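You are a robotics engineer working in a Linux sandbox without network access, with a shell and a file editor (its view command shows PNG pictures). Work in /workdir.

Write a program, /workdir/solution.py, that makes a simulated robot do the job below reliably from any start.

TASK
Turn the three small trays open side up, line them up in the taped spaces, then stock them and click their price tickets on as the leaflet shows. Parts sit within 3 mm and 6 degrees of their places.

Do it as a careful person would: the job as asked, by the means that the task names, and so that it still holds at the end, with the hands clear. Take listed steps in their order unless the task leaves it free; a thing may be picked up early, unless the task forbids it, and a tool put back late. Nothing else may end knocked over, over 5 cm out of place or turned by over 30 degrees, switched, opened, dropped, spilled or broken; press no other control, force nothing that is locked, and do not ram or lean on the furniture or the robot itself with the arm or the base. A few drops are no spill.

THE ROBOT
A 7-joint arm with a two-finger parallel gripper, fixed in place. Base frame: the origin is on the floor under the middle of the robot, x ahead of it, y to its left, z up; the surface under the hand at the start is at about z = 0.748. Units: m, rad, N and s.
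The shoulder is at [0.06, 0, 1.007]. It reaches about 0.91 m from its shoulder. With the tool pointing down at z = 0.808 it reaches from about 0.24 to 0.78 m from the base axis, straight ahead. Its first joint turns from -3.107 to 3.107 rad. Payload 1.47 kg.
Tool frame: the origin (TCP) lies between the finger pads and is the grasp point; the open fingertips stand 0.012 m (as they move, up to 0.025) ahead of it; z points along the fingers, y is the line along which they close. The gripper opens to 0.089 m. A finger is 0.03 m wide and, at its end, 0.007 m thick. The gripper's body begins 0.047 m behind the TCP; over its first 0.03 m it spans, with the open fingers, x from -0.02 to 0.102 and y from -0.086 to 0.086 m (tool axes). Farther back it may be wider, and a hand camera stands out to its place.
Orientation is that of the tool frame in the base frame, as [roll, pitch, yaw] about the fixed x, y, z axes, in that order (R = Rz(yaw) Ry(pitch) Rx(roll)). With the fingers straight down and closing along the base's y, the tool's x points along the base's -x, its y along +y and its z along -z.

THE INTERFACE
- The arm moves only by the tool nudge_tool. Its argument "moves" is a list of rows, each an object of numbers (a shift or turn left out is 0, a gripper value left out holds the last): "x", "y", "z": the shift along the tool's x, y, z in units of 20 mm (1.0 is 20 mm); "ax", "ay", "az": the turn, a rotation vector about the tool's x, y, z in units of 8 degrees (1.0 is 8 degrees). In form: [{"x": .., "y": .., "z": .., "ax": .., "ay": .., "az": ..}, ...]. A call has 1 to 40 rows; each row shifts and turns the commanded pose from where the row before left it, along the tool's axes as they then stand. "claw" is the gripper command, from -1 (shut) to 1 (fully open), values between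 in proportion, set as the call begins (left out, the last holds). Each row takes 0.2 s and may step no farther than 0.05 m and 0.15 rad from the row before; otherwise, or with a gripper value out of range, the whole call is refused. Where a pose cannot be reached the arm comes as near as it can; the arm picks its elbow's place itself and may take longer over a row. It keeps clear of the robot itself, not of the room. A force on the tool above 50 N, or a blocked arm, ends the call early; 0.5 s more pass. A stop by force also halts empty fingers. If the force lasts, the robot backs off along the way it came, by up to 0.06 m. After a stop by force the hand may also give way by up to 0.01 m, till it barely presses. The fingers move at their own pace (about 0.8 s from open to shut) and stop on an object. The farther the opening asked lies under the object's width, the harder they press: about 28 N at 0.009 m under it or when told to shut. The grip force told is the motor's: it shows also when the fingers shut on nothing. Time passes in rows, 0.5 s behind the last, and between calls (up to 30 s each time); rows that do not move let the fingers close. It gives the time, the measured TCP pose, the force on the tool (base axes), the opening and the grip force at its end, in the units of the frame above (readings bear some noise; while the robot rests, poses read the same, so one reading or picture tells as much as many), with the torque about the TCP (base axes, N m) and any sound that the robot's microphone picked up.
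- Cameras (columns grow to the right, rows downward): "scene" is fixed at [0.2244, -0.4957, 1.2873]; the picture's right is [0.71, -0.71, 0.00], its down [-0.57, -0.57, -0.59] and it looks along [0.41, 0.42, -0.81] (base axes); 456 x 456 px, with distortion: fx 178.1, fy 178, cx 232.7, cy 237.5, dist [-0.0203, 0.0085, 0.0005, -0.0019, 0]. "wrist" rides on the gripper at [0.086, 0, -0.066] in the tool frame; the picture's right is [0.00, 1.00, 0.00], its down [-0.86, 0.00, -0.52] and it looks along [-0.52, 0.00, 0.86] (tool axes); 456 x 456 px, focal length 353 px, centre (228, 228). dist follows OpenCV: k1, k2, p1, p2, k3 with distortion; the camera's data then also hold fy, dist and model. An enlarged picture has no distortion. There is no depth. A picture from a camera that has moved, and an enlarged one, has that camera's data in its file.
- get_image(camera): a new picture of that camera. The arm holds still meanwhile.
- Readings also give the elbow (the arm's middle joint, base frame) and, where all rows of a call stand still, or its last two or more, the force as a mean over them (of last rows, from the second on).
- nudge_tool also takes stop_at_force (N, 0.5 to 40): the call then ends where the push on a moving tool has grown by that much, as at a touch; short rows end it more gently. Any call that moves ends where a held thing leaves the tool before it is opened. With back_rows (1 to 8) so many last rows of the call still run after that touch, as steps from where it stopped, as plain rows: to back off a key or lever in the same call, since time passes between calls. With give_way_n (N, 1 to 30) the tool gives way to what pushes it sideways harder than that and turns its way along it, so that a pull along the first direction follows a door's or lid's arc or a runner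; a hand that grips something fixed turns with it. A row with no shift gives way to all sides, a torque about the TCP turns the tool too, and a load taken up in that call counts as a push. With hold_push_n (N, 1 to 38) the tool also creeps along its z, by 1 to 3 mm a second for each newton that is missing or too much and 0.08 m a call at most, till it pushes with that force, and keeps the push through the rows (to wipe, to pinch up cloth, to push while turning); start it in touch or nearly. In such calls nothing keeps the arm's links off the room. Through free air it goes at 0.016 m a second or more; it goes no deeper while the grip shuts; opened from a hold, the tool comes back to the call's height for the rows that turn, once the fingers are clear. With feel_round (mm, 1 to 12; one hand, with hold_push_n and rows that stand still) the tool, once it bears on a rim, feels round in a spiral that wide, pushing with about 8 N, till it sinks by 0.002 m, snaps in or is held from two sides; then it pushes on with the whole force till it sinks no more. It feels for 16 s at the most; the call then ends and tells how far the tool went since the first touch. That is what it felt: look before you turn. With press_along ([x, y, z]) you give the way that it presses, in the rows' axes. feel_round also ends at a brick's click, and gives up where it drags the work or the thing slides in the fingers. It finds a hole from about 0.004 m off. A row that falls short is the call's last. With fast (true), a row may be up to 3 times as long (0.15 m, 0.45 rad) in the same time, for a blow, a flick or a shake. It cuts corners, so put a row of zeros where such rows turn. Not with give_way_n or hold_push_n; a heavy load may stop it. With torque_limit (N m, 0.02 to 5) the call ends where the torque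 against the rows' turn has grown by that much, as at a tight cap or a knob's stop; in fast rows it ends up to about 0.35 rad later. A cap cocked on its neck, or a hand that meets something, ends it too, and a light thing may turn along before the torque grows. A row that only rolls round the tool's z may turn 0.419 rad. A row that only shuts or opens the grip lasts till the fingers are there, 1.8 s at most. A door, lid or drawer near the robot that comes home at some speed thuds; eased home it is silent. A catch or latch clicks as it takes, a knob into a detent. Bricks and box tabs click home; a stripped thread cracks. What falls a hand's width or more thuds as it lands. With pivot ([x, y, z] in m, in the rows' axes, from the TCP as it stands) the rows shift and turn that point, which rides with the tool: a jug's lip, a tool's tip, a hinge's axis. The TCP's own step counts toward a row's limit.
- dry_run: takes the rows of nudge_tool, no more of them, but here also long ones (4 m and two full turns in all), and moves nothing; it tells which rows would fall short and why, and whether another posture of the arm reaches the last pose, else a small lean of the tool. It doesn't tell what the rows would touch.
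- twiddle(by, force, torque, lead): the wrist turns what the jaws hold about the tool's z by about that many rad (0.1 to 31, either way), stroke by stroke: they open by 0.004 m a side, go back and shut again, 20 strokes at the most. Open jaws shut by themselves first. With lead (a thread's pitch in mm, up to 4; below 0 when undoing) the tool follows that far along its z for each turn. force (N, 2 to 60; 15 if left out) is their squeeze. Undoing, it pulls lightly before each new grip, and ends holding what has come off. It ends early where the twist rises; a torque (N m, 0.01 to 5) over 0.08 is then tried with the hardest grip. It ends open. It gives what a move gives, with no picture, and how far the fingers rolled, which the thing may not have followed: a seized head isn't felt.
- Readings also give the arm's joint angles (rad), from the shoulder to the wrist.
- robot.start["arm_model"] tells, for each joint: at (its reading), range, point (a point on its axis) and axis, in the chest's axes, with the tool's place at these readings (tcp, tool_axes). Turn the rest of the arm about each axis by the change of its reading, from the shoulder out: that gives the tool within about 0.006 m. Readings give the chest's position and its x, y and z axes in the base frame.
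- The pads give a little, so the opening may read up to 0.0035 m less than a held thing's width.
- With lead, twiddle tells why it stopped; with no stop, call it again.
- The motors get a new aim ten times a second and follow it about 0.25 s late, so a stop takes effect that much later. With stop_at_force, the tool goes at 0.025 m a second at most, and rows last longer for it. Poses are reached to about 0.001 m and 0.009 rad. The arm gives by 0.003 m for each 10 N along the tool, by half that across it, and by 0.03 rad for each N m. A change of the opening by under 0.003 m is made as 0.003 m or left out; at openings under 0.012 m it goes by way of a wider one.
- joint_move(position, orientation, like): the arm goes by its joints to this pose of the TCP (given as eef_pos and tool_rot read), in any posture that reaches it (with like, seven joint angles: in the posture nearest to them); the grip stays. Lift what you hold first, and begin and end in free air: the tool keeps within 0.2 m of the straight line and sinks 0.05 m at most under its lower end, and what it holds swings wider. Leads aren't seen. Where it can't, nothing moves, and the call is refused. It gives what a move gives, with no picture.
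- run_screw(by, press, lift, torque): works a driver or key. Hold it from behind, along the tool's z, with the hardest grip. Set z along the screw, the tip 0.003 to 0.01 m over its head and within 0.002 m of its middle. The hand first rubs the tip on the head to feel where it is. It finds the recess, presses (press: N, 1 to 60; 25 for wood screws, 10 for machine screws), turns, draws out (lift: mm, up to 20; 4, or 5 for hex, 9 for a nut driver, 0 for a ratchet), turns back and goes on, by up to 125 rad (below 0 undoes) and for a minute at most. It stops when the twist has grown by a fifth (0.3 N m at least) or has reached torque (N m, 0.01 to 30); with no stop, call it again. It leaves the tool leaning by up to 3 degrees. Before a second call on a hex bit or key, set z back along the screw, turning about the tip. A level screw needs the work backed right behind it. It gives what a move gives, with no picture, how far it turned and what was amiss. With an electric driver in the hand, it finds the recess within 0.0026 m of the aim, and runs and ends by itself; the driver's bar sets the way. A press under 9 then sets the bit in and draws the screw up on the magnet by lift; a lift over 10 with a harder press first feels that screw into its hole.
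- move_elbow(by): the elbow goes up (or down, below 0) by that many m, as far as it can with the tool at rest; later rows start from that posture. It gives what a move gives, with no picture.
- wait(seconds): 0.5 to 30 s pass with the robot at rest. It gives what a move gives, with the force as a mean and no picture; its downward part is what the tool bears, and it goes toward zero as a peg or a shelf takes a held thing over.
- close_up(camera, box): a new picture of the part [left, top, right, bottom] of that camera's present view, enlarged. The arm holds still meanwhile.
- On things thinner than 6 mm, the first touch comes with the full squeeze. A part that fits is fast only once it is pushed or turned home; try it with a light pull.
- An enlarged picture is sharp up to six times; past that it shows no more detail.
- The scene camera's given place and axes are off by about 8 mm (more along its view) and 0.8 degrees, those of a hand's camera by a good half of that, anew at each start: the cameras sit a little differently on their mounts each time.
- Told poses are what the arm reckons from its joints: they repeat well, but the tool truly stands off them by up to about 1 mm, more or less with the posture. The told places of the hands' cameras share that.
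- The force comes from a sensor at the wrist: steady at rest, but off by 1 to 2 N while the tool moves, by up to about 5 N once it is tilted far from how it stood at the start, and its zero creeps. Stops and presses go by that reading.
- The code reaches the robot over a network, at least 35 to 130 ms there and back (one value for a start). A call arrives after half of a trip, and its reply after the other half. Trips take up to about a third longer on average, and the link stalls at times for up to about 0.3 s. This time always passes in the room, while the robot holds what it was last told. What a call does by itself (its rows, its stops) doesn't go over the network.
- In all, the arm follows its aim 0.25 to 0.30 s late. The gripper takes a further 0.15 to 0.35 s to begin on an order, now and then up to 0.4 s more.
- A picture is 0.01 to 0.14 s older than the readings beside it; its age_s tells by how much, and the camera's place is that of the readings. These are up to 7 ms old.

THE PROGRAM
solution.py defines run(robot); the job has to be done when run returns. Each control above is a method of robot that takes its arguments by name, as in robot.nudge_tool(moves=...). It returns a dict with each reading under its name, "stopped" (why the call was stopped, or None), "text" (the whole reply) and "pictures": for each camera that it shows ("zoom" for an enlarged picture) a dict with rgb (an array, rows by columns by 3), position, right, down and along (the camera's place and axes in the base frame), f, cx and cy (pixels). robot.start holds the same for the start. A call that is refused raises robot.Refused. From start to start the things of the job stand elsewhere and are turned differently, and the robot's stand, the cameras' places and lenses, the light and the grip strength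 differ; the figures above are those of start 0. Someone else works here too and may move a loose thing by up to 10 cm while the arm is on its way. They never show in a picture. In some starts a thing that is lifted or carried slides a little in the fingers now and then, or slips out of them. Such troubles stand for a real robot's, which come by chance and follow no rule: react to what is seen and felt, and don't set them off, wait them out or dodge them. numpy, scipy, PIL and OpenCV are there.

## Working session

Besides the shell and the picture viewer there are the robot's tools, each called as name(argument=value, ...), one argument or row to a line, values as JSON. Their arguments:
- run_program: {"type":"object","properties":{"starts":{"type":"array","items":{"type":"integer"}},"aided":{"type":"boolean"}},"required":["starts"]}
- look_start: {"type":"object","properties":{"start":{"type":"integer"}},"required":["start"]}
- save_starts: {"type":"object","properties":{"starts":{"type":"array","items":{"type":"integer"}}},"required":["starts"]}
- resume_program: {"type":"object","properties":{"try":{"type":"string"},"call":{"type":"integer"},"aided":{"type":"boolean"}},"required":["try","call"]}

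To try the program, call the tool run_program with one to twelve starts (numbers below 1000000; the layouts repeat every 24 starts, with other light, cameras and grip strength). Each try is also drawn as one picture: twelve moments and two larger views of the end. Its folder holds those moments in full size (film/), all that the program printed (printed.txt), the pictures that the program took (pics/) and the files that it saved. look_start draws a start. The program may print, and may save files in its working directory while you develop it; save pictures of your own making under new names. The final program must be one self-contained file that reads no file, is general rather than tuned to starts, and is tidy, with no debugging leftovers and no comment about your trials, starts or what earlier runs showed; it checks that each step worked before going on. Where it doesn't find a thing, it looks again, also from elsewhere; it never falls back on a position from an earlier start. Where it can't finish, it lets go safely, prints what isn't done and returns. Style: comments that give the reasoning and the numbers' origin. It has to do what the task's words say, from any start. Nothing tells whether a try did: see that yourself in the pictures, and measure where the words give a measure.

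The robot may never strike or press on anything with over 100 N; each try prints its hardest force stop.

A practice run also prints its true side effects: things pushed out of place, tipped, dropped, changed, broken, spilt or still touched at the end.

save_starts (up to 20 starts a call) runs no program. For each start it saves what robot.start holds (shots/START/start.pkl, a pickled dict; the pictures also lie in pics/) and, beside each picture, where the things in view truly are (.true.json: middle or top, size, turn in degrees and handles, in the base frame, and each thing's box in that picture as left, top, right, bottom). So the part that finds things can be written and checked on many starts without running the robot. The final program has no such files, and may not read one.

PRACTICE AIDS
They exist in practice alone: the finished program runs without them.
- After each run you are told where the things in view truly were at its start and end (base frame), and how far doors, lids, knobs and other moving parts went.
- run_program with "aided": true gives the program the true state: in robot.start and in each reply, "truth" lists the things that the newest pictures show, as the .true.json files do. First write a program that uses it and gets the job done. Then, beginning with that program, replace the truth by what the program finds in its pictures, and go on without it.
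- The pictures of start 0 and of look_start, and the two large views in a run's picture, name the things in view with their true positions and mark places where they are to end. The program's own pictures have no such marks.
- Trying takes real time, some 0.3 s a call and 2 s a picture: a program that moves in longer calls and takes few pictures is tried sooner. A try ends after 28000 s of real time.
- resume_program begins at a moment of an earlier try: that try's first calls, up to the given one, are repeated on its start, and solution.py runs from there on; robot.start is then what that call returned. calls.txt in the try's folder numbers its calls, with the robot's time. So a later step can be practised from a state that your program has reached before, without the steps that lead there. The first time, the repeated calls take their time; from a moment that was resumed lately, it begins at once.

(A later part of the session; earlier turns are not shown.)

```bash
cd /workdir; cat src/d_scene.py
```

```text
# --------------------------------------------------------------------------------- the scene

def viewpoint(target, toward, distance, side):
    """The tool's pose with the camera at `distance` from the target, in the direction `toward`,
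    and standing out from the hand toward `side`."""
    up = unit(side - toward * (side @ toward))
    z = np.sin(CAMERA_TILT) * up - np.cos(CAMERA_TILT) * toward
    T = tool_pose(target + distance * toward, np.cross(up, toward), z)
    return T @ pose(-CAMERA)


def leaned(direction, azimuth, angle):
    return turn(np.cross(Z, heading(azimuth)) * angle) @ direction


def over(point, frame, middle, half):
    """Whether a point is over a rectangle that has its middle on the frame's x axis."""
    return (np.abs(apply(inverse(frame), point)[:2] - (middle, 0)) < half).all()


# The usual ways to rest, each with the turn about the frame's z that tells it from the others.
RESTS = {"carton": [("up", 0)], "ticket": [("up", 0), ("lying", 0), ("lying", np.pi)]}


class Scene:
    """What is known of the bench, and how the hand gets about over it and looks at it."""

    def __init__(self, arm):
        self.arm, self.things = arm, []
        self.gain, self.mount = np.ones(3), np.zeros(6)
        self.plate = self.leaflet = None
        self.clicked = set()        # the colours of the tickets that have held against a pull
        self.surveyed = False       # things that turn up after that may have fallen anyhow
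        self.taken = None           # what has been picked up and not put down
        self.strays = []            # the colours and places that the last picture left unexplained
        self.failures, self.rng = 0, np.random.default_rng(0)
        self.botched = []           # the tool's poses at which taking or putting has just failed
        # Until the plate is found, the hand keeps over everything that may stand on the bench.
        self.ground = Solid.of(((0.2, -1, 0), (1.2, 1, PLATE_TOP + 0.08)))
        self.walls = Solid.of(((0.66, -1, 0), (1.2, 1, PLATE_TOP + 0.27)))
        shoulder = arm.model.shoulder
        self.column = Solid.of((shoulder - (0.07, 0.07, 0.4), shoulder + 0.07))

    # What stands where

    def solids(self, *but):
        return sum((thing.solid for thing in self.things if thing not in but), Solid())

    def obstacles(self, *but):
        return self.ground + self.walls + self.column + self.solids(*but)

    def stock(self):
        """The room that the trays' cartons take up, or will."""
        (a, b, _), solid = TRAY_RIM, Solid()
        for tray in self.all("tray"):
            top = TRAY_FLOOR + CARTON[tray.colour][2]
            solid += Solid.of(((-a, -b, 0), (a, b, top))).moved(tray.frame)
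        return solid

    def all(self, kind, colour=None):
        return [thing for thing in self.things
                if thing.kind == kind and colour in (None, thing.colour)]

    def loose(self, *but):
        return [thing for thing in self.things if thing.kind != "tray" and thing not in but]

    def missing(self, colour):
        """The kinds of which not all of that colour are known."""
        return [kind for kind in NUMBER if len(self.all(kind, colour)) < NUMBER[kind]]

    def renew(self, old, new):
        self.things = [thing for thing in self.things + [new] if thing not in (old, None)]
        return new

    def space(self, colour):
        return self.plate @ pose(Y * SPACES[colour] * SPACE_PITCH)

    def outward(self, point):
        """The azimuth of a point as seen from the shoulder."""
        x, y, _ = point - self.arm.model.shoulder
        return np.arctan2(y, x)

    def tray_at(self, point):
        return next((tray for tray in self.all("tray")
                     if over(point, tray.frame, 0, TRAY_RIM[:2])), None)

    def inside(self, tray):
        return [thing for thing in self.loose() if tray and self.tray_at(thing.place) is tray]

    def floor(self, point):
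        """The height of what a thing at this point rests on; None where nothing can rest."""
        if self.tray_at(point) and self.tray_at(point).state == "up":
            return self.plate[2, 3] + TRAY_FLOOR
        if over(point, self.plate, PLATE_MIDDLE, PLATE_HALF):
            return self.plate[2, 3]
        if self.leaflet is not None and over(point, self.leaflet, 0.2, (0.195, LEAFLET_HALF)):
            return None
        on_bench = over(point, self.plate, np.mean(BENCH_X), (np.ptp(BENCH_X) / 2, BENCH_Y))
        return self.plate[2, 3] - PLATE_THICK if on_bench else None

    # Getting about

    def whim(self):
        """Added to the costs of choices, so that what has just failed is tried in another way."""
        return 0.5 * self.failures * self.rng.random()

    def clearance(self, postures, body, obstacles):
        """The least gap to the obstacles that the arm, with `body` in its tool frame, leaves."""
        model = self.arm.model
        return min(body.moved(model.forward(postures)[0]).spacing(obstacles),
                   model.links(postures).spacing(self.ground + self.walls + self.solids()))

    def routes(self, start, goal, body, *but, straight=False):
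        """Clear ways from one posture to another, each a list of postures with the joints moving
        evenly in between. The `straight` ways keep the TCP over the line between the ends, and so
        over the bench. Where the direct way isn't clear, the arm is first drawn in and up, and at
        last also swung away from the wall."""
        model, obstacles = self.arm.model, self.obstacles(*but)
        margin = min(0.012, self.clearance([start, goal], body, obstacles) - 0.001)

        def clear(stops):
            legs = (np.linspace(a, b, 3 + int(np.abs(b - a).max() / 0.04))
                    for a, b in zip([start] + stops, stops))
            return all(self.clearance(leg, body, obstacles) > margin for leg in legs)

        def drawn_in(q, part, swing):
            return q + part * np.array([-swing * q[0], -0.55 - q[1], -q[2], 1.9 - q[3], 0, 0, 0])

        for rise in (0, 0.03, 0.07, 0.12) if straight else ():
            even = np.linspace(start, goal, 3 + int(np.abs(goal - start).max() / 0.35))
            poses = model.forward(even)[0]
            poses[:, :3, 3] = np.linspace(poses[0, :3, 3], poses[-1, :3, 3], len(even)) + rise * Z
            postures, arrived = model.solve(poses[1:-1], even[1:-1])
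            if arrived.all() and all(map(model.in_reach, poses[1:-1])) and clear([*postures, goal]):
                yield [*postures, goal]
        detours = sorted(product((0, 0.12, 0.3, 0.6, 1), repeat=2), key=sum)
        for swing, parts in product((0, 0.7), detours):
            stops = [drawn_in(q, part, swing) for q, part in zip((start, goal), parts) if part]
            if clear([*stops, goal]):
                yield [*stops, goal]

    def travel(self, T, posture, load=None):
        """Takes the tool, and a load in its frame, to a pose. No joint turns by more than 1.2 rad
        in one call, so that the robot has no reason to choose another way than the checked one.
        A load goes straight, and in steps of 60 mm, which are slow: should it slip, it isn't flung
        off the bench."""
        arm = self.arm
        body = hand(max(arm.opening, round(arm.gap, 3))) + (load or Solid())
        stops = next(self.routes(arm.posture, posture, body, straight=bool(load)), None)
        if stops is None:
            raise Trouble("no clear way there")
        postures = []
        for a, b in zip([arm.posture] + stops, stops):
            length = apart(*arm.model.forward([a, b])[0]) if load else 0
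            count = 1 + int(max(np.abs(b - a).max() / 1.2, length / 0.06))
            postures += list(np.linspace(a, b, count + 1)[1:])
        for stop, q in zip([*arm.model.forward(postures)[0][:-1], T], postures):
            arm.swing(stop, q)

    def postures_along(self, path, near=None):
        """Postures along a path of tool poses; None if the arm can't follow it. They are sought
        from either end: close to the robot, the path's end may need the elbow swung aside."""
        model, obstacles = self.arm.model, self.ground + self.walls + self.solids()
        for way in (1, -1):
            for start in model.postures(path[::way][0], self.arm.posture if near is None else near):
                postures = model.follow(start, path[::way])
                if postures is not None and model.links(postures).spacing(obstacles) > 0.005:
                    return postures[::way]
        return None

    def posture_for(self, path, body, obstacles, margin):
        """The same, if `body` (in the tool frame) also keeps a margin to the obstacles."""
        if all(map(self.arm.model.in_reach, path)) and body.moved(path).spacing(obstacles) > margin:
            return self.postures_along(path)
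        return None

    def back_off(self):
        """After trouble: sets down what the hand may hold, opens a little, and rises."""
        arm = self.arm
        for _ in range(3):
            try:
                arm.call(arm.robot.wait, seconds=0.5)
                if arm.holding:
                    height = arm.aim[2, 3] - PLATE_TOP + PLATE_THICK
                    low, bench = (shifted(arm.aim, -Z * max(0, height - left)) for left in (0.2, 0))
                    arm.slide(low, pressing=True)
                    arm.slide(bench, step=0.003, stop_at_force=4, pressing=True)
                    arm.grip(min(OPEN, arm.gap + 0.008))
                back = arm.aim @ pose(-0.02 * Z)
                arm.slide(back, shifted(back @ pose(-0.02 * Z), 0.06 * Z), step=0.01, pressing=True)
                return
            except Trouble as trouble:
                if arm.short and not arm.holding:       # it is as high as it reaches
                    return
                print(f"While backing off: {trouble}.")

    # Looking

    def snap(self):
        """A picture from where the hand is."""
        screen = fingers(round(self.arm.gap, 3)).moved(self.arm.tool)
        return View(self.arm.picture(), screen, self.gain, self.mount)

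    def go_look(self, target, distance, toward=Z, side=None):
        """Takes the camera to see the target from a direction, or as nearly so as the arm can.
        The sides lie 10 degrees off the plate's edges: pixel rows along an edge make it step.
        With the elbow bent by over 2.55 rad the hand would come too near the arm itself."""
        arm, outward = self.arm, self.outward(target)
        sides = np.radians(range(10, 360, 40)) if side is None else side + np.radians([0, 20, -20])
        present, trials = yaw_of(arm.tool), []
        for lean, azimuth, farther in product(range(-40, 41, 10), sides, (0, 0.06)):
            cost = (abs(lean) / 10 + farther * 20 + 0.15 * abs(wrap(azimuth - present))
                    + 0.3 * abs(wrap(azimuth - (outward if side is None else side))) + self.whim())
            trials.append((cost, lean * DEG, distance + farther, heading(azimuth)))
        trials.sort(key=lambda trial: trial[0])
        obstacles = self.obstacles()
        for steeper, (_, lean, *rest) in product((0, 1, 10), trials):
            T = viewpoint(target, leaned(unit(toward + steeper * Z), outward, lean), *rest)
            postures = self.posture_for([T], hand(OPEN), obstacles, 0.02)
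            if (postures is not None and postures[0, 3] < 2.55
                    and any(self.routes(arm.posture, postures[0], hand(OPEN)))):
                arm.grip(OPEN)
                return self.travel(T, postures[0])
        raise Trouble("no place to look from")

    def view(self, target, distance, toward=Z):
        self.go_look(target, distance, toward)
        return self.snap()

    def look(self, target, distance, toward=Z):
        self.notice(self.view(target, distance, toward))

    def in_plain_sight(self, point, view):
        """What stands in a tray shows well only from above that tray."""
        tray = self.tray_at(point)
        return not tray or np.linalg.norm((view.eye - tray.place)[:2]) < 0.08

    def notice(self, view):
        """Brings the cartons and tickets up to date with a picture. Those that it shows well are
        fitted anew. One that no longer fits is kept only if its colour is still there and nothing
        explains that better: a lamp's sheen can hide half of a carton."""
        doubtful = []
        for thing in self.loose():
            others = self.obstacles(thing)
            if self.in_plain_sight(thing.place, view) and cover(thing, view, others)[0] > 0.75:
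                fit = refine(thing, [view], others, reaches=(0.004, 0.0015, 0.001))
                coloured = cover(fit, view, others)[1]
                sure = fit.quality > 0.85 and coloured > 0.3
                self.renew(thing, oriented(fit, [view]) if sure else None)
                if not sure and coloured > (0.3 if fit.quality > 0.6 else 0.7):
                    doubtful.append(fit if fit.quality > 0.6 else replace(thing, quality=0.6))
        self.strays = []
        for colour in SPACES:
            self.discover(view, colour)
        for thing in doubtful:
            rivals = [other for other in self.loose()
                      if other.colour == thing.colour and other.solid.spacing(thing.solid) < -0.003]
            if all(other.quality < thing.quality for other in rivals):
                self.things = [other for other in self.things if other not in rivals] + [thing]

    def discover(self, view, colour):
        """Adds the things behind the patches of a colour that no known thing explains."""
        pixel = view.pixel(view.on_level(view.centre, PLATE_TOP))
        unknown = np.ones(view.clear.shape, np.uint8)
        for thing in self.all("carton", colour) + self.all("ticket", colour):
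            if cover(thing, view, Solid())[1] > 0.3:
                unknown &= 1 - view.draw(thing.parts())
        for _ in range(10):
            # Opening by 12 mm drops the tape, and the fringes left round known things.
            evidence = view.patches[colour] * unknown
            left = np.uint8(evidence * view.clear > 0.5)
            left = cv2.morphologyEx(left, cv2.MORPH_OPEN, disc(0.006 / pixel))
            count, labels, stats, middles = cv2.connectedComponentsWithStats(left)
            i = 1 + stats[1:, 4].argmax() if count > 1 else 0
            if not i or stats[i, 4] * pixel ** 2 < 0.0009:      # a tray's sticker is 6 cm2
                return
            patch, others = np.uint8(labels == i), self.solids()
            middle = view.on_level(middles[i], PLATE_TOP + 0.02)
            level = self.floor(middle)
            if level is not None and self.in_plain_sight(middle, view):
                place = view.on_level(middles[i], level + 0.02) - 0.02 * Z
                reach = max(0.025, stats[i, 2:4].max() * pixel / 2 - 0.02)
                evidence *= cv2.dilate(patch, disc(0.020 / pixel))
                thing = identify(colour, place, reach, view, evidence, others)
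                if thing and explains(thing, patch, view, others):
                    self.things.append(replace(oriented(thing, [view]), new=self.surveyed))
                    patch = view.draw(thing.parts())
                else:
                    self.strays.append((colour, middle))
            unknown &= 1 - patch

    def examine(self, colour, place, guess=None, reach=0.028):
        """Looks at a place from above and from the sides, and makes out the thing of that colour
        within `reach` and how it lies. It is first taken to be the `guess`, resting as usual."""
        def from_sides(*degrees):
            return [self.view(place, 0.28, leaned(Z, yaw + side * DEG, 28 * DEG))
                    for side in degrees]

        yaw = yaw_of(guess.frame if guess else self.plate)
        views = [self.view(place, 0.28), *from_sides(0, 180)]
        others, fits = self.obstacles(guess), []
        if guess and guess.state != "askew":
            fits = [refine(replace(guess, state=state, frame=guess.frame @ spun(Z * half)),
                           views, others) for state, half in RESTS[guess.kind]]
        elif guess:
            fits = [refine(guess, views, others, level=False)]
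        best = max(fits, key=lambda fit: fit.quality, default=None)
        LOG('examine', colour, guess and guess.kind, [round(f.quality, 2) for f in fits], apply(inverse(self.plate), place) * 1e3)
        if not best or best.quality < 0.85:
            views += from_sides(90, -90)
            self.renew(guess, None)
            fits = [refine(fit, views, others, level=fit.state != "askew") for fit in fits]
            fits += self.tumbled(colour, place, reach, views)
            # A free pose fits anything a little better than a resting one does.
            best = max(fits, key=lambda fit: fit.quality - 0.1 * (fit.state == "askew"),
                       default=None)
        self.renew(guess, None)
        KEEP(self, views, colour, place, guess)
        if not best or best.quality < 0.6:
            return None
        if best.kind == "carton":
            if best.state == "askew":       # its ends tell which side is its top
                views += [self.view(best.centre, 0.28, unit(Z + 0.6 * end * best.body[:3, 0]))
                          for end in (1, -1)]
            quarters = quarter_turns(best, views, others)
            if quarters:
                rolled = best.body @ about(best.middle, X * quarters * np.pi / 2)
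                best = replace(best, state="askew", frame=rolled)
                best = refine(best, views, others, level=False)
        best = oriented(self.at_rest(best, views, others), views)
        LOG('examined', str(best), best.state, best.quality, apply(inverse(self.plate), best.place) * 1e3, 'z', best.body[:3, 2], 'x', best.body[:3, 0])
        SHOW(self, views, [best], 'exam')
        return self.renew(None, replace(best, new=False))

    def make_sure(self, things):
        """Examines those that one picture from above doesn't settle."""
        for thing in things:
            if thing.new or thing.quality < 0.8:
                self.examine(thing.colour, thing.place, thing)

    def tumbled(self, colour, place, reach, views):
        """Fits, in any pose, of the things of that colour that aren't known to be elsewhere."""
        known = sum((thing.solid for thing in self.loose() if thing.colour == colour), Solid())
        others, found = self.obstacles(), []
        middle = thickest(views, place, reach, colour, known, others)
        lines = [fan(view, middle, colour, known, others) for view in views]
        for kind in self.missing(colour) or NUMBER:
            thing = Thing(kind, colour, "askew", pose(middle), among=known)
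            found += tumble(thing, lines, others, self.rng)[:5]
        enough = max(0.4, max(score for score, _ in found) - 0.1)
        fits = [refine(thing, views, others, level=False)
                for score, thing in found if score > enough]
        LOG('tumbled', [(t.kind[0], round(float(s), 2)) for s, t in found], [round(f.quality, 2) for f in fits])
        return [fit for fit in fits if fit.solid.spacing(others) > -0.008]

    def at_rest(self, thing, views, others):
        """A thing that was fitted as askew, in its usual state if it is in one."""
        for state, half in RESTS[thing.kind] if thing.state == "askew" else ():
            frame = thing.body @ spun(Z * half) @ inverse(LAID if state == "lying" else np.eye(4))
            (x, y, z), level = frame[:3, 3], self.floor(frame[:3, 3])
            if frame[2, 2] > np.cos(10 * DEG) and level is not None and abs(z - level) < 0.006:
                resting = replace(thing, state=state, frame=flat(x, y, level, yaw_of(frame)))
                fit = refine(resting, views, others)
                if fit.quality > thing.quality - 0.12:
                    return fit
        return thing

    def survey(self):
        """Looks over the strip behind the plate from end to end, and beside the plate's ends."""
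        start = np.sign(apply(inverse(self.plate), self.arm.tool[:3, 3])[1]) or 1
        for y in start * np.linspace(0.5, -0.5, 6):
            self.look(apply(self.plate, (0.20 - 0.06 * (abs(y) > 0.4), y, 0)), 0.42)
        self.surveyed = True

    def search(self, colour, found):
        """Looks over the whole bench, beginning near the hand, till a thing of that colour is
        `found`; the second time at a slant, which moves a lamp's sheen. On cartons of its own
        colour a thing doesn't show from above, so their tray is examined from the sides."""
        start = self.arm.tool[:3, 3]
        places = apply(self.plate, lattice((0, 0.19, 0.36), np.arange(-2, 3) * SPACE_PITCH, 0))
        places = sorted(places.reshape(-1, 3), key=lambda at: np.linalg.norm((at - start)[:2]))
        tried = []
        for toward, place in product((Z, leaned(Z, 1.0, -10 * DEG)), places):
            if found():
                break
            self.look(place, 0.42, toward)
            stock = set(self.inside(self.tray_at(place))) & set(self.all("carton", colour))
            if stock and not found():
                self.examine(colour, place + 0.04 * Z, reach=0.13)
            for stray in [stray for shade, stray in self.strays if shade == colour]:
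                if not found() and all(np.linalg.norm(stray - other) > 0.02 for other in tried):
                    tried.append(stray)
                    self.examine(colour, stray)
        return found()

    def get_bearings(self):
        """Finds the plate, the camera's mount, the leaflet and the trays."""
        arm, shots = self.arm, []

        def shoot(target, distance, side, lean=0):
            self.go_look(target, distance, leaned(Z, side * DEG, lean * DEG), side * DEG)
            shots.append((arm.picture(), arm.tool))

        def views():
            return [View(picture, fingers(OPEN).moved(tool), self.gain, self.mount)
                    for picture, tool in shots]

        for x in (0.53, 0.42, 0.60):
            for y, side in ((0.25, 12), (0, -8), (-0.25, -12)):
                shoot(np.array([x, y, PLATE_TOP]), 0.53, side)
            self.gain = white_balance([picture for picture, _ in shots])
            score, plate = find_plate(views())
            if score > 0.6:     # a plate scores 0.9 to 1.4
                break
        else:
            raise Trouble("the plate isn't to be seen")
        overviews = len(shots)
        self.furnish(plate)
        self.walls += Solid.of(((-0.2, -0.6, 0), (0.3, 0.6, 0.08)),
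                               ((0.24, -0.6, 0), (0.5, 0.6, 0.27))).moved(plate)
        # Views with the camera on all sides of the hand tell its mount from the plate's place.
        for distance in (0.30, 0.36):
            for y, side, lean in ((-0.119, -110, -10), (-0.119, -20, 31), (0, 35, 10),
                                  (0.119, 20, 31), (0.119, 110, -10)):
                shoot(apply(plate, (0.02, y, 0)), distance, side, lean)
            self.plate, self.mount, miss = calibrate(views(), plate, shots[0][1])
            if miss < 0.4:      # a good fit misses by 0.2 px
                break
        else:
            raise Trouble("the tape can't be made out")
        for x in (0.26, 0.34):
            for y in (0.2, -0.2):
                shoot(apply(self.plate, (x, y, 0)), 0.42, 8, -8)
            self.leaflet = find_leaflet(views(), self.plate)
            if self.leaflet is not None:
                break
        self.furnish(self.plate)
        for colour in SPACES:
            middle = self.space(colour)[:3, 3]
            near = sorted(views()[:overviews], key=lambda view: np.linalg.norm(view.eye - middle))
            tray = find_tray(near[:2], middle, 0.1)
            self.things.append(replace(tray or Thing("tray", colour, "down", self.space(colour)),
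                                       colour=colour))

    def furnish(self, plate):
        """Sets up the fixed obstacles: bench, plate and studs; wall and leaflet."""
        (a, b), low = PLATE_HALF, -PLATE_THICK
        spans = [((BENCH_X[0], -1, low - 0.1), (1, 1, low)),
                 ((PLATE_MIDDLE - a, -b, low), (PLATE_MIDDLE + a, b, 0))]
        spans += [((STUD_X - 0.003, k * SPACE_PITCH + y - 0.003, 0),
                   (STUD_X + 0.003, k * SPACE_PITCH + y + 0.003, STUD_HEIGHT))
                  for k in SPACES.values() for y in (-0.025, 0.025)]
        self.ground = Solid.of(*spans).moved(plate)
        self.walls = Solid.of(((-0.4, BENCH_Y, low), (1, 1, 1))).moved(plate)
        if self.leaflet is not None:    # all that lies behind its face, with 3 mm to spare
            half = LEAFLET_HALF + 0.003
            sheet = Solid.of(((-0.003, -half, 0), (0.2, half, LEAFLET_LENGTH)))
            self.walls += sheet.moved(self.leaflet @ spun(Y * LEAFLET_LEAN))
```

```bash
cd /workdir; cat src/a_head.py
```

```text
"""Sets up the tray display: turns three trays over into their taped spaces, stocks them with
cartons and clicks the price tickets on.

Every step looks with the hand camera, acts, and looks again; it is repeated until the picture
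shows it done. Units are m, rad and N, in the robot's base frame unless a comment says otherwise.
"""
from contextlib import suppress
from dataclasses import dataclass, replace
from functools import cached_property, lru_cache, partial
from itertools import product

import cv2
import numpy as np
from scipy.ndimage import gaussian_filter, gaussian_filter1d
from scipy.optimize import least_squares
from scipy.spatial.transform import Rotation

DEG = np.pi / 180
X, Y, Z = np.eye(3)

# The plate. Sizes were measured with the hand camera, the places of the parts on the leaflet's
# "from above" panel. The plate's frame lies on its top, in the middle of the middle space, with x
# away from the shopper (the robot) and y to the left.
PLATE_TOP = 0.756                   # first guess only: the height is measured with the tape
PLATE_THICK = 0.016
PLATE_HALF = (0.130, 0.440)
PLATE_MIDDLE = -0.014
TAPE_HALF = (0.086, 0.114)          # to the middle of the 5 mm tape
SPACE_PITCH = 0.238
STUD_X = -0.125
STUD_HEIGHT = 0.008
BENCH_X, BENCH_Y = (-0.190, 0.50), 0.600            # its left end stands against a wall
SPACES = {"green": 1, "yellow": 0, "blue": -1}      # from left to right, as on the leaflet
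CARTON_PITCH = 0.058
NUMBER = {"carton": 3, "ticket": 1}                 # of each colour

# The parts and the leaflet, measured with the hand camera.
CARTON = {"green": (0.090, 0.042, 0.040), "yellow": (0.095, 0.040, 0.055),
          "blue": (0.100, 0.040, 0.046)}
TRAY_RIM = (0.0821, 0.1124, 0.0378)                 # half width, half length, corner radius
TRAY_BASE = (0.0717, 0.1014, 0.0275)
TRAY_FILLET, TRAY_LEAN = 0.0117, 14 * DEG           # at the foot of its walls; of its walls
TRAY_HEIGHT = 0.0603                # over the handles, on which a tray stands when upside down
HANDLE = 0.014                      # they rise so far above the rim
TRAY_FLOOR = 0.003
TICKET_LENGTH, TICKET_HEIGHT, CARD = 0.070, 0.049, 0.004
FOOT_WIDTH, FOOT_HEIGHT = 0.020, 0.009
# A lying ticket rests on the edge of its foot and the top of its card.
LYING = np.arctan2((FOOT_WIDTH - CARD) / 2, TICKET_HEIGHT - FOOT_HEIGHT)
LEAFLET_HALF, LEAFLET_LENGTH, LEAFLET_LEAN = 0.210, 0.300, 28 * DEG

# The hand camera in the tool frame, and how far it looks back from the tool's z.
CAMERA = np.array([0.086, 0.0, -0.066])
CAMERA_TILT = np.arctan2(0.517, 0.856)
OPEN = 0.0887


class Trouble(Exception):
    """A step didn't go as planned. Whoever catches this backs off, looks again and retries."""


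# ---------------------------------------------------------------------------------- geometry

def turn(vector):
    return cv2.Rodrigues(np.asarray(vector, float))[0]


def pose(place=(0, 0, 0), axes=None):
    """A frame as a 4 x 4 matrix."""
    T = np.eye(4)
    T[:3, 3] = place
    if axes is not None:
        T[:3, :3] = axes
    return T


def flat(x, y, z, yaw=0.0):
    return pose((x, y, z), turn(Z * yaw))


def spun(vector):
    return pose(axes=turn(vector))


def tool_pose(place, y, z):
    return pose(place, np.column_stack([np.cross(y, z), y, z]))


def shifted(T, by):
    return pose(by) @ T


def about(point, vector):
    """A turn about a point."""
    return pose(point) @ spun(vector) @ pose(-point)


def inverse(T):
    return pose(-T[:3, 3] @ T[:3, :3], T[:3, :3].T)


def apply(T, points):
    return np.asarray(points) @ T[:3, :3].T + T[:3, 3]


def yaw_of(T):
    return np.arctan2(T[1, 0], T[0, 0])


def heading(yaw):
    return np.array([np.cos(yaw), np.sin(yaw), 0.0])


def wrap(angle, period=2 * np.pi):
    return (angle + period / 2) % period - period / 2


def twist(A, B):
    """The turn from A to B as a rotation vector in A's axes."""
    return Rotation.from_matrix(A[:3, :3].T @ B[:3, :3]).as_rotvec()


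def apart(A, B):
    return np.linalg.norm(A[:3, 3] - B[:3, 3])


def between(A, B, count):
    """So many evenly spaced poses from A to B, both included."""
    way, spin = (B - A)[:3, 3], twist(A, B)
    return np.array([pose(A[:3, 3] + part * way, A[:3, :3] @ turn(part * spin))
                     for part in np.linspace(0, 1, count)])


def off_by(frame, goal):
    """The level distance and the angle between two frames; a half turn makes no difference."""
    return np.linalg.norm((frame - goal)[:2, 3]), abs(wrap(yaw_of(frame) - yaw_of(goal), np.pi))


def near(frame, goal, distance, degrees):
    away, angle = off_by(frame, goal)
    return away < distance and angle < degrees * DEG


def same_way(frame, goal):
    return frame[:3, 0] @ goal[:3, 0] > 0


def facing(frame, goal):
    """The frame, half turned if that brings it nearer to the goal."""
    return frame if same_way(frame, goal) else frame @ spun(Z * np.pi)


def unit(v):
    return v / (np.linalg.norm(v, axis=-1, keepdims=True) + 1e-12)


def lattice(x, y, z):
    """Points at all combinations of the coordinates, with one array axis for each that varies."""
    return np.stack(np.meshgrid(x, y, z, indexing="ij"), -1).squeeze()


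class Solid:
    """A set of boxes: their frames and half sizes."""
    SIGNS = np.array(list(product((-1, 1), repeat=3)))

    def __init__(self, frames=(), halves=()):
        self.frames, self.halves = np.reshape(frames, (-1, 4, 4)), np.reshape(halves, (-1, 3))

    @staticmethod
    def of(*spans):
        """From pairs of opposite corners."""
        low, high = np.array(spans, float).transpose(1, 0, 2)
        return Solid([pose(middle) for middle in (low + high) / 2], np.abs(high - low) / 2)

    def __add__(self, other):
        return Solid(np.vstack([self.frames, other.frames]), np.vstack([self.halves, other.halves]))

    def moved(self, poses):
        """A copy at a pose, or one at each of several."""
        poses = np.reshape(poses, (-1, 1, 4, 4))
        return Solid(poses @ self.frames, np.tile(self.halves, (len(poses), 1)))

    def above(self, height):
        """Those of the boxes that rise above a height."""
        keep = self.frames[:, 2, 3] + (np.abs(self.frames[:, 2, :3]) * self.halves).sum(1) > height
        return Solid(self.frames[keep], self.halves[keep])

    def corners(self):
        return [apply(T, self.SIGNS * half) for T, half in zip(self.frames, self.halves)]

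    def local(self, points):
        """The points in each box's frame."""
        return (points - self.frames[:, None, :3, 3]) @ self.frames[:, :3, :3]

    def encloses(self, points, depth):
        """Which of the points lie so deep in one of the boxes."""
        return (np.abs(self.local(points)) < self.halves[:, None] - depth).all(2).any(0)

    def entry(self, eye, points):
        """For each box and point: after what part of the way from the eye to the point that line
        enters the box. It is infinite where the line misses."""
        start = self.local(eye[None])
        way = (self.local(points) - start + 1e-12).transpose(2, 0, 1).copy()
        middle, half = -start.transpose(2, 0, 1) / way, np.abs(self.halves.T[..., None] / way)
        enter, leave = (middle - half).max(0), (middle + half).min(0)
        return np.where((enter < leave) & (leave > 0), enter, np.inf)

    def hides(self, eye, points):
        return (self.entry(eye, points) < 1).any(0)

    def spacing(self, other, limit=0.03):
        """The least gap between the two (below zero where they overlap), up to `limit`. For each
        pair of boxes it is the widest gap along any of their 15 separating axes."""
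        outside = np.abs(other.local(self.frames[:, :3, 3])) - other.halves[:, None]
        near = np.linalg.norm(np.maximum(outside, 0), axis=2) - np.linalg.norm(self.halves, axis=1)
        j, i = np.nonzero(near < limit)
        if not len(i):
            return limit
        back = self.frames[i, :3, :3].transpose(0, 2, 1)
        R, t = back @ other.frames[j, :3, :3], back @ (other.frames[j] - self.frames[i])[:, :3, 3:]
        a, b, size = self.halves[i][:, :, None], other.halves[j][:, None], np.abs(R)
        u, v = [1, 2, 0], [2, 0, 1]
        edges = (np.abs(t[:, v] * R[:, u] - t[:, u] * R[:, v]) - a[:, u] * size[:, v]
                 - a[:, v] * size[:, u] - b[..., u] * size[..., v] - b[..., v] * size[..., u])
        edges = np.where(size < 0.999, edges / np.sqrt(np.maximum(1 - R ** 2, 1e-3)), -1)
        mine = np.abs(t) - a - (size * b).sum(2, keepdims=True)
        theirs = np.abs((t * R).sum(1)) - b[:, 0] - (size * a).sum(1)
        gaps = np.max([edges.max((1, 2)), mine.max((1, 2)), theirs.max(1)], axis=0)
        return min(limit, gaps.min())


def fingertip(gap):
    """How far the fingertips stand ahead of the TCP: they swing on links of 55 mm."""
    return np.sqrt(0.055 ** 2 - (gap / 2 - 0.0089) ** 2) - 0.030


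@lru_cache(maxsize=None)
def fingers(gap):
    """Both fingers in the tool frame: pad, the rib on its back (felt out on an edge), link and
    knuckle."""
    y, z = gap / 2, fingertip(gap)
    knuckle = 0.057 + 0.33 * gap
    parts = [(0.015, y, y + 0.007, z, z - 0.036), (0.007, y, y + 0.0145, z - 0.008, z - 0.040),
             (0.011, y + 0.004, y + 0.022, z - 0.039, z - 0.048),
             (0.015, y + 0.004, y + 0.034, z - 0.048, z - 0.062),
             (0.015, 0.020, knuckle, z - 0.062, -0.095)]
    return Solid.of(*[((-x, side * y0, z0), (x, side * y1, z1))
                      for side in (-1, 1) for x, y0, y1, z0, z1 in parts])


# The gripper's nose and body, the plug on its back, the camera and its stalk.
PALM = Solid.of(((-0.020, -0.035, -0.047), (0.020, 0.035, -0.077)),
                ((-0.038, -0.052, -0.077), (0.038, 0.052, -0.150)),
                ((-0.043, -0.043, -0.150), (0.043, 0.043, -0.270)),
                ((-0.062, -0.022, -0.080), (-0.038, 0.022, -0.135)),
                ((0.070, -0.016, -0.054), (0.104, 0.016, -0.070)),
                ((0.070, -0.016, -0.070), (0.114, 0.016, -0.098)),
                ((0.038, -0.008, -0.080), (0.090, 0.008, -0.140)))


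@lru_cache(maxsize=None)
def hand(gap):
    return fingers(gap) + PALM
```

```bash
cd /workdir; cat src/e_plan.py src/g_cartons.py
```

```text
# ------------------------------------------------------------------------ taking and putting

LIFT = 0.085        # takes a thing from the bench 10 mm over the trays' handles
# The opening asked lies so far under a thing's width. That presses a soft carton with 15 N; the
# full 28 N would dent it.
SQUEEZE = 0.0065
DOWNWARD = -0.3     # a tool that points less down than this has the wrist on the bench


@dataclass(eq=False)
class Grip:
    """A way to take a thing, with the tool's pose in its body's frame."""
    cost: float
    width: float
    tool: np.ndarray


@dataclass(eq=False)
class Goal:
    """Where a thing is to rest, and its body's frame as the fingers let go."""
    cost: float
    thing: Thing
    body: np.ndarray


@dataclass(eq=False)
class Reach:
    """One end of a move: the hand's way down, its opening, and what the tightness there costs."""
    path: np.ndarray
    opening: float
    cost: float
    postures: np.ndarray = None


@dataclass(eq=False)
class Move:
    cost: float
    thing: Thing
    grip: Grip
    goal: Goal
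    take: Reach
    put: Reach


def pinch(cost, width, tip, y, z):
    """The grips, with the camera on either side, that have the fingertips' middle at `tip`."""
    place = tip - z * fingertip(width)
    return [Grip(cost, width, tool_pose(place, side * y, z)) for side in (1, -1)]


def way_down(T, load, others):
    """From above to a tool pose, in the plane of the pads; at a slant if the load lies under an
    overhang there. None if it can't get out."""
    for slant in (0, 20 * DEG, -20 * DEG):
        up = turn(T[:3, 1] * slant) @ unit(Z - T[2, 1] * T[:3, 1])
        path = between(shifted(T, LIFT * up), T, 6)
        if load.moved(path).spacing(others, 0) > load.moved(T).spacing(others, 0) - 0.003:
            return path
    return None


def reach_for(scene, thing, body, T, width, *but):
    """The way down to a tool pose at a thing whose body's frame is `body`, with the opening that
    leaves the most room; None if there is no room. Gaps under 6 mm cost, but not those to the
    ground, whose height is known to a millimetre. They cost more after moves have failed, and a
    pose that has failed twice is given up."""
    failed = sum(apart(T, other) < 0.01 and np.linalg.norm(twist(T, other)) < 10 * DEG
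                 for other in scene.botched)
    if failed > 1 or T[2, 2] > DOWNWARD or not scene.arm.model.in_reach(T):
        return None
    others, own = scene.walls + scene.column + scene.solids(thing, *but), thing.shape.moved(body)
    shut = hand(width).moved(T)
    if shut.spacing(scene.ground) < 0.0005 or PALM.moved(T).spacing(scene.stock()) < 0.003:
        return None
    path, most, rooms = way_down(T, own.moved(inverse(T)), others), shut.spacing(others, 0.006), []
    if path is None or most <= 0:
        return None
    for side in (0.012, 0.0065, 0.004, 0.0018):
        opening = round(min(width + 2 * side, OPEN), 4)
        swept = hand(opening).moved(path)
        if swept.spacing(scene.ground) > 0.0005:
            rooms.append((min(most, swept.spacing(others + own, 0.006)), opening))
            if rooms[-1][0] == most:
                break
    room, opening = max(rooms, default=(0, 0))
    cost = (0.006 - room) / 0.002 * (1 + 2 * len(scene.botched)) + 3 * failed
    return Reach(path, opening, cost) if room > 0.0005 else None


def with_postures(scene, reach, near):
    postures = scene.postures_along(reach.path, near)
    if postures is None:
        return None
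    strain = scene.arm.model.strain(postures[-1], near)
    return replace(reach, postures=postures, cost=reach.cost + strain)


def taking(scene, thing, grip, *but):
    """The hand's way to a grip, with the arm's postures, or None."""
    take = reach_for(scene, thing, thing.body, thing.body @ grip.tool, grip.width, *but)
    return with_postures(scene, take, scene.arm.posture) if take else None


def can_take(scene, grips, *but):
    """Tells of a goal whether the thing could be taken from there by one of the grips."""
    return lambda goal: any(taking(scene, goal.thing, grip, *but) for grip in grips)


def load_of(thing, grip):
    return thing.shape.moved(inverse(grip.tool))


def plan_move(scene, thing, grips, goals, wanted=lambda goal: True):
    """The cheapest move of a thing by one of the grips to one of the goals, or None. A goal has to
    be `wanted` too, which is asked last because it may take long."""
    grips, goals = (sorted([replace(choice, cost=choice.cost + scene.whim()) for choice in choices],
                           key=lambda choice: choice.cost) for choices in (grips, goals))
    best, others = None, scene.walls + scene.solids(thing)
    ups = np.reshape([goal.body[2, :3] for goal in goals], (-1, 3))

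    @lru_cache(maxsize=None)
    def allowed(goal):
        return thing.shape.moved(goal.body).spacing(others, 0) > -0.004 and wanted(goal)

    for grip in [grip for grip in grips if (ups @ grip.tool[:3, 2] < DOWNWARD).any()]:
        if best and grip.cost + goals[0].cost >= best.cost:
            break
        take = taking(scene, thing, grip)
        for goal in goals if take else []:
            cost = grip.cost + take.cost + goal.cost
            if best and cost >= best.cost:
                break
            put = reach_for(scene, thing, goal.body, goal.body @ grip.tool, grip.width)
            if not put or best and cost + put.cost >= best.cost or not allowed(goal):
                continue
            put = with_postures(scene, put, take.postures[0])
            if not put or best and cost + put.cost >= best.cost:
                continue
            body = hand(grip.width) + load_of(thing, grip)
            if any(scene.routes(take.postures[0], put.postures[0], body, thing, straight=True)):
                best = Move(cost + put.cost, thing, grip, goal, take, put)
    return best


def free_goals(scene, thing, state, lie=np.eye(4)):
    """Goals on the bench behind the plate and beside its ends; `lie` is the frame of a thing that
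    is to be askew, on such a spot. The cheapest have much room round them, and are near the
    thing, far from the bench's edges, and 0.55 m from the shoulder, where the hand can lean any
    way."""
    spots = [(x, y) for x in (0.17, 0.205) for y in np.arange(-0.52, 0.53, 0.04)]
    spots += [(x, y) for x in np.arange(-0.11, 0.14, 0.04) for y in (-0.51, 0.51)]
    patch = Solid.of(((-0.04, -0.04, 0), (0.04, 0.04, 0.05)))
    others, goals = scene.walls + scene.solids(thing), []
    for x, y in spots:
        spot = scene.plate @ pose((x, y, -PLATE_THICK))
        room, place = patch.moved(spot).spacing(others, 0.04), spot[:3, 3]
        if room > 0.015:
            radius = np.linalg.norm((place - scene.arm.model.shoulder)[:2])
            cost = (30 * (0.04 - room) + 3 * apart(spot, thing.frame) + 8 * abs(radius - 0.55)
                    + 15 * max(0, 0.15 - x + BENCH_X[0]) + 15 * max(0, 0.15 + abs(y) - BENCH_Y))
            for degrees in range(0, 360, 30):
                resting = replace(thing, state=state, frame=spot @ spun(Z * degrees * DEG) @ lie,
                                  new="askew" in (state, thing.state))
                goals.append(Goal(cost, resting, resting.body))
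    return goals


def holds(arm, width):
    """Whether the fingers are shut on something that wide. The pads give by up to 3.5 mm."""
    return arm.holding and width - 0.0045 < arm.gap < width + 0.003


def take(scene, move):
    """Shuts the fingers on the thing. A last picture on the way shows whether it is still there;
    being at a slant, that picture is true to 3 mm only."""
    arm, thing, path = scene.arm, move.thing, move.take.path
    scene.botched.append(path[-1])      # struck off again unless the hand is at fault
    scene.travel(path[0], move.take.postures[0])
    arm.grip(move.take.opening)
    thing.new = True
    view, others = scene.snap(), scene.obstacles(thing)
    fit = refine(thing, [view], others, reaches=FINE)
    share, coloured = cover(fit, view, others)
    LOG('hover', fit.quality, share, coloured, (inverse(thing.frame) @ fit.frame)[:2, 3] * 1e3, wrap(yaw_of(fit.frame) - yaw_of(thing.frame)) / DEG); SHOW(scene, view, [fit], 'hover')
    there = fit.quality >= 0.45 and coloured >= 0.25 and near(fit.frame, thing.frame, 0.004, 5)
    if share > 0.3 and not there:
        scene.botched.pop()
        scene.notice(view)
        raise Trouble(f"the {thing} isn't where it was")
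    arm.slide(path[1])
    if arm.slide(path[-1], step=0.004, stop_at_force=5) and apart(arm.tool, path[-1]) > 0.003:
        raise Trouble(f"the fingers met something at the {thing}")
    arm.grip(move.grip.width - SQUEEZE if move.grip.width > 0.02 else 0)
    DBG(scene, 'shut')
    if not holds(arm, move.grip.width):
        raise Trouble(f"the fingers missed the {thing}")
    scene.botched.pop()
    scene.renew(thing, None)
    scene.taken = thing


def bring(scene, move):
    """Lifts the held thing and carries it over its place."""
    arm = scene.arm
    arm.slide(move.take.path[-2], step=0.005)
    arm.slide(move.take.path[0], step=0.015)
    DBG(scene, 'lifted')
    if holds(arm, move.grip.width):
        scene.travel(move.put.path[0], move.put.postures[0], load_of(move.thing, move.grip))
    if not holds(arm, move.grip.width):
        raise Trouble(f"the {move.thing} has slipped")


def let_go(scene, move):
    arm = scene.arm
    DBG(scene, 'put')
    arm.grip(move.put.opening)
    scene.renew(None, move.goal.thing)
    scene.taken = None
    arm.slide(move.put.path[-2], step=0.006)
    arm.slide(move.put.path[0], step=0.02)


def put(scene, move):
    """Sets the held thing down. It is let go 0.5 mm over its place: pressing it on would push it
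    aside, as the arm gives askew."""
    arm, path = scene.arm, shifted(move.put.path, 0.0005 * Z)
    arm.slide(path[1])
    if arm.slide(path[-2], step=0.005, stop_at_force=5) or (
            arm.slide(path[-1], step=0.002, stop_at_force=3) and apart(arm.tool, path[-1]) > 0.012):
        raise Trouble(f"the {move.thing} " + ("met something" if arm.holding else "has slipped"))
    let_go(scene, move)


def carry(scene, move, finish=put):
    """Makes a move. If it fails with the thing still in the hand, that goes back where it was.
    For a small correction the thing is raised by just 2 mm."""
    arm, start, end = scene.arm, move.take.path[-1], move.put.path[-1]
    LOG('MOVE', move.thing.kind, move.thing.colour, move.thing.state, '->', move.goal.thing.state, 'cost', move.cost, 'grip', move.grip.cost, 'tilt', np.arccos(-move.take.path[-1][2, 2]) / DEG, np.arccos(-move.put.path[-1][2, 2]) / DEG, 'open', move.take.opening * 1e3, move.put.opening * 1e3, 'rooms', move.take.cost, move.put.cost, 'from', apply(inverse(scene.plate), move.thing.place) * 1e3, 'to', apply(inverse(scene.plate), move.goal.thing.place) * 1e3)
    take(scene, move)
    if finish is put and apart(start, end) < 0.012 and np.linalg.norm(twist(start, end)) < 15 * DEG:
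        arm.slide(*shifted(np.array([start, end]), 0.002 * Z), shifted(end, 0.0005 * Z), step=0.002)
        return let_go(scene, move)
    try:
        bring(scene, move)
        finish(scene, move)
        scene.failures, scene.botched = 0, []
    except Trouble:
        if holds(arm, move.grip.width):
            scene.botched.append(end)
            rise = max(0.005, (move.put.path[0] - arm.tool)[2, 3])
            arm.slide(shifted(arm.tool, rise * Z), step=0.01)
            scene.travel(move.take.path[0], move.take.postures[0], load_of(move.thing, move.grip))
            put(scene, replace(move, goal=Goal(0, move.thing, move.thing.body), put=move.take))
        raise



# --------------------------------------------------------------------------------- the cartons

SLOTS = (0, 1, -1)


def carton_grips(carton, tilts=range(-60, 61, 12), alongs=(0, 0.02, -0.02), quarters=0):
    """Across the carton from above (once it is rolled by so many quarter turns), 20 mm deep, or
    6.5 mm deep, with the thin fingertips alone, where it is tight. The hand may tilt along it."""
    _, width, height = np.array(CARTON[carton.colour])[[0, 2, 1] if quarters % 2 else [0, 1, 2]]
    rolled, grips = turn(X * quarters * np.pi / 2), []
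    for tilt, along, deep in product(tilts, alongs, (True, False)):
        z = turn(Y * tilt * DEG) @ -Z
        # A finger's rib begins 8 mm behind its tip and is 14 mm wide; it has to stay over the top.
        depth = 0.020 if deep else 0.008 * -z[2] - 0.007 * abs(z[0]) - 0.0015
        tip = np.array([along, 0, (height - depth) / 2]) + z * depth / 2 / max(-z[2], 0.5)
        if depth > 0:
            grips += pinch(abs(tilt) / 24 + 100 * abs(along) + 4 * (not deep), width,
                           carton.middle + rolled @ tip, rolled @ Y, rolled @ z)
    return grips


def slot(scene, colour, number):
    """A carton's place in its tray: halfway between where the tray is and where it should be."""
    tray, space = scene.all("tray", colour)[0], scene.space(colour)
    halfway = between(facing(tray.frame, space), space, 3)[1]
    return halfway @ pose((0, number * CARTON_PITCH, TRAY_FLOOR))


def move_toward(scene, carton, place, asides=(0,)):
    """A move that takes a carton to its place, or else to a free spot, from where it can be taken
    from straight above and turned any way. Set down a little aside, it needs a second move."""
    grips, frames = carton_grips(carton), [place @ pose(aside * Y) for aside in asides]
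    goals = [Goal(2.5 * bool(aside), replace(carton, frame=frame), frame)
             for aside, frame in zip(asides, frames)]
    return (plan_move(scene, carton, grips, goals)
            or plan_move(scene, carton, grips, free_goals(scene, carton, "up")))


def carton_at(scene, colour, frame):
    """The carton of that colour that is nearer to this place than to the next, or None."""
    return next((carton for carton in scene.all("carton", colour)
                 if near(carton.frame, frame, CARTON_PITCH / 2 - 0.002, 45)), None)


def fetch_carton(scene, colour, frame):
    """Brings the loose carton that is easiest to take, or gets it nearer to that."""
    def loose():
        placed = [carton_at(scene, colour, slot(scene, colour, number)) for number in SLOTS]
        return [carton for carton in scene.all("carton", colour) if carton not in placed]

    def move_of(carton):
        return move_toward(scene, carton, frame, (0, 0.004, -0.004))

    def effort(carton):
        move = move_of(carton)
        if not move:
            return 100 + scene.whim()
        return move.cost + 10 * (scene.tray_at(move.goal.thing.place) is None)

    if not scene.search(colour, loose):
        raise Trouble(f"a {colour} carton isn't to be found")
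    place = min(loose(), key=effort).place
    scene.look(place, 0.30)
    scene.make_sure([carton for carton in loose() if apart(carton.frame, pose(place)) < 0.04])
    carton = min(loose(), key=lambda carton: apart(carton.frame, pose(place)), default=None)
    if not carton or apart(carton.frame, pose(place)) > 0.04:
        scene.look(place, 0.45)
    elif carton.state == "up":
        advance(scene, carton, move_of(carton))


def stock_tray(scene, colour, allowed=0.0015):
    """Fills the middle place first, and puts a carton right before the next one stands beside it.
    A carton has to be within 3 mm and 6 degrees. The aim is half of that, with all print reading
    the same way; the leaflet doesn't ask for that, so it is given up if it takes too long."""
    for fussy in [True] * 12 + [False] * 8:
        clear_up(scene)
        line_up_tray(scene, colour, allowed + 0.0001)
        scene.make_sure(scene.inside(scene.all("tray", colour)[0]))
        if any(thing.state == "askew" for thing in scene.loose()):
            continue
        frames = [slot(scene, colour, number) for number in SLOTS]
        places = [(frame, carton_at(scene, colour, frame)) for frame in frames]
        LOG('stock', colour, [((inverse(frame) @ carton.frame)[:2, 3] * 1e3, round(float(wrap(yaw_of(carton.frame) - yaw_of(frame)) / DEG), 1), round(carton.quality, 2)) for frame, carton in places if carton])
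        wrong = [(frame, carton) for frame, carton in places
                 if not carton or not near(carton.frame, frame, allowed if fussy else 0.0022, 3)
                 or fussy and not same_way(carton.frame, frame)]
        if not wrong:
            return
        frame, carton = min(wrong, key=lambda place: place[1] is None)
        filled = Thing("carton", colour, "up", frame).solid
        if any(thing.solid.spacing(filled) < 0.002 for thing in scene.loose(carton)):
            make_room(scene, filled, 0.002, carton)
        elif carton:
            place = frame if fussy else facing(frame, carton.frame)
            advance(scene, carton, move_toward(scene, carton, place))
        else:
            fetch_carton(scene, colour, frame)
    raise Trouble(f"the {colour} cartons don't come to their places")
```

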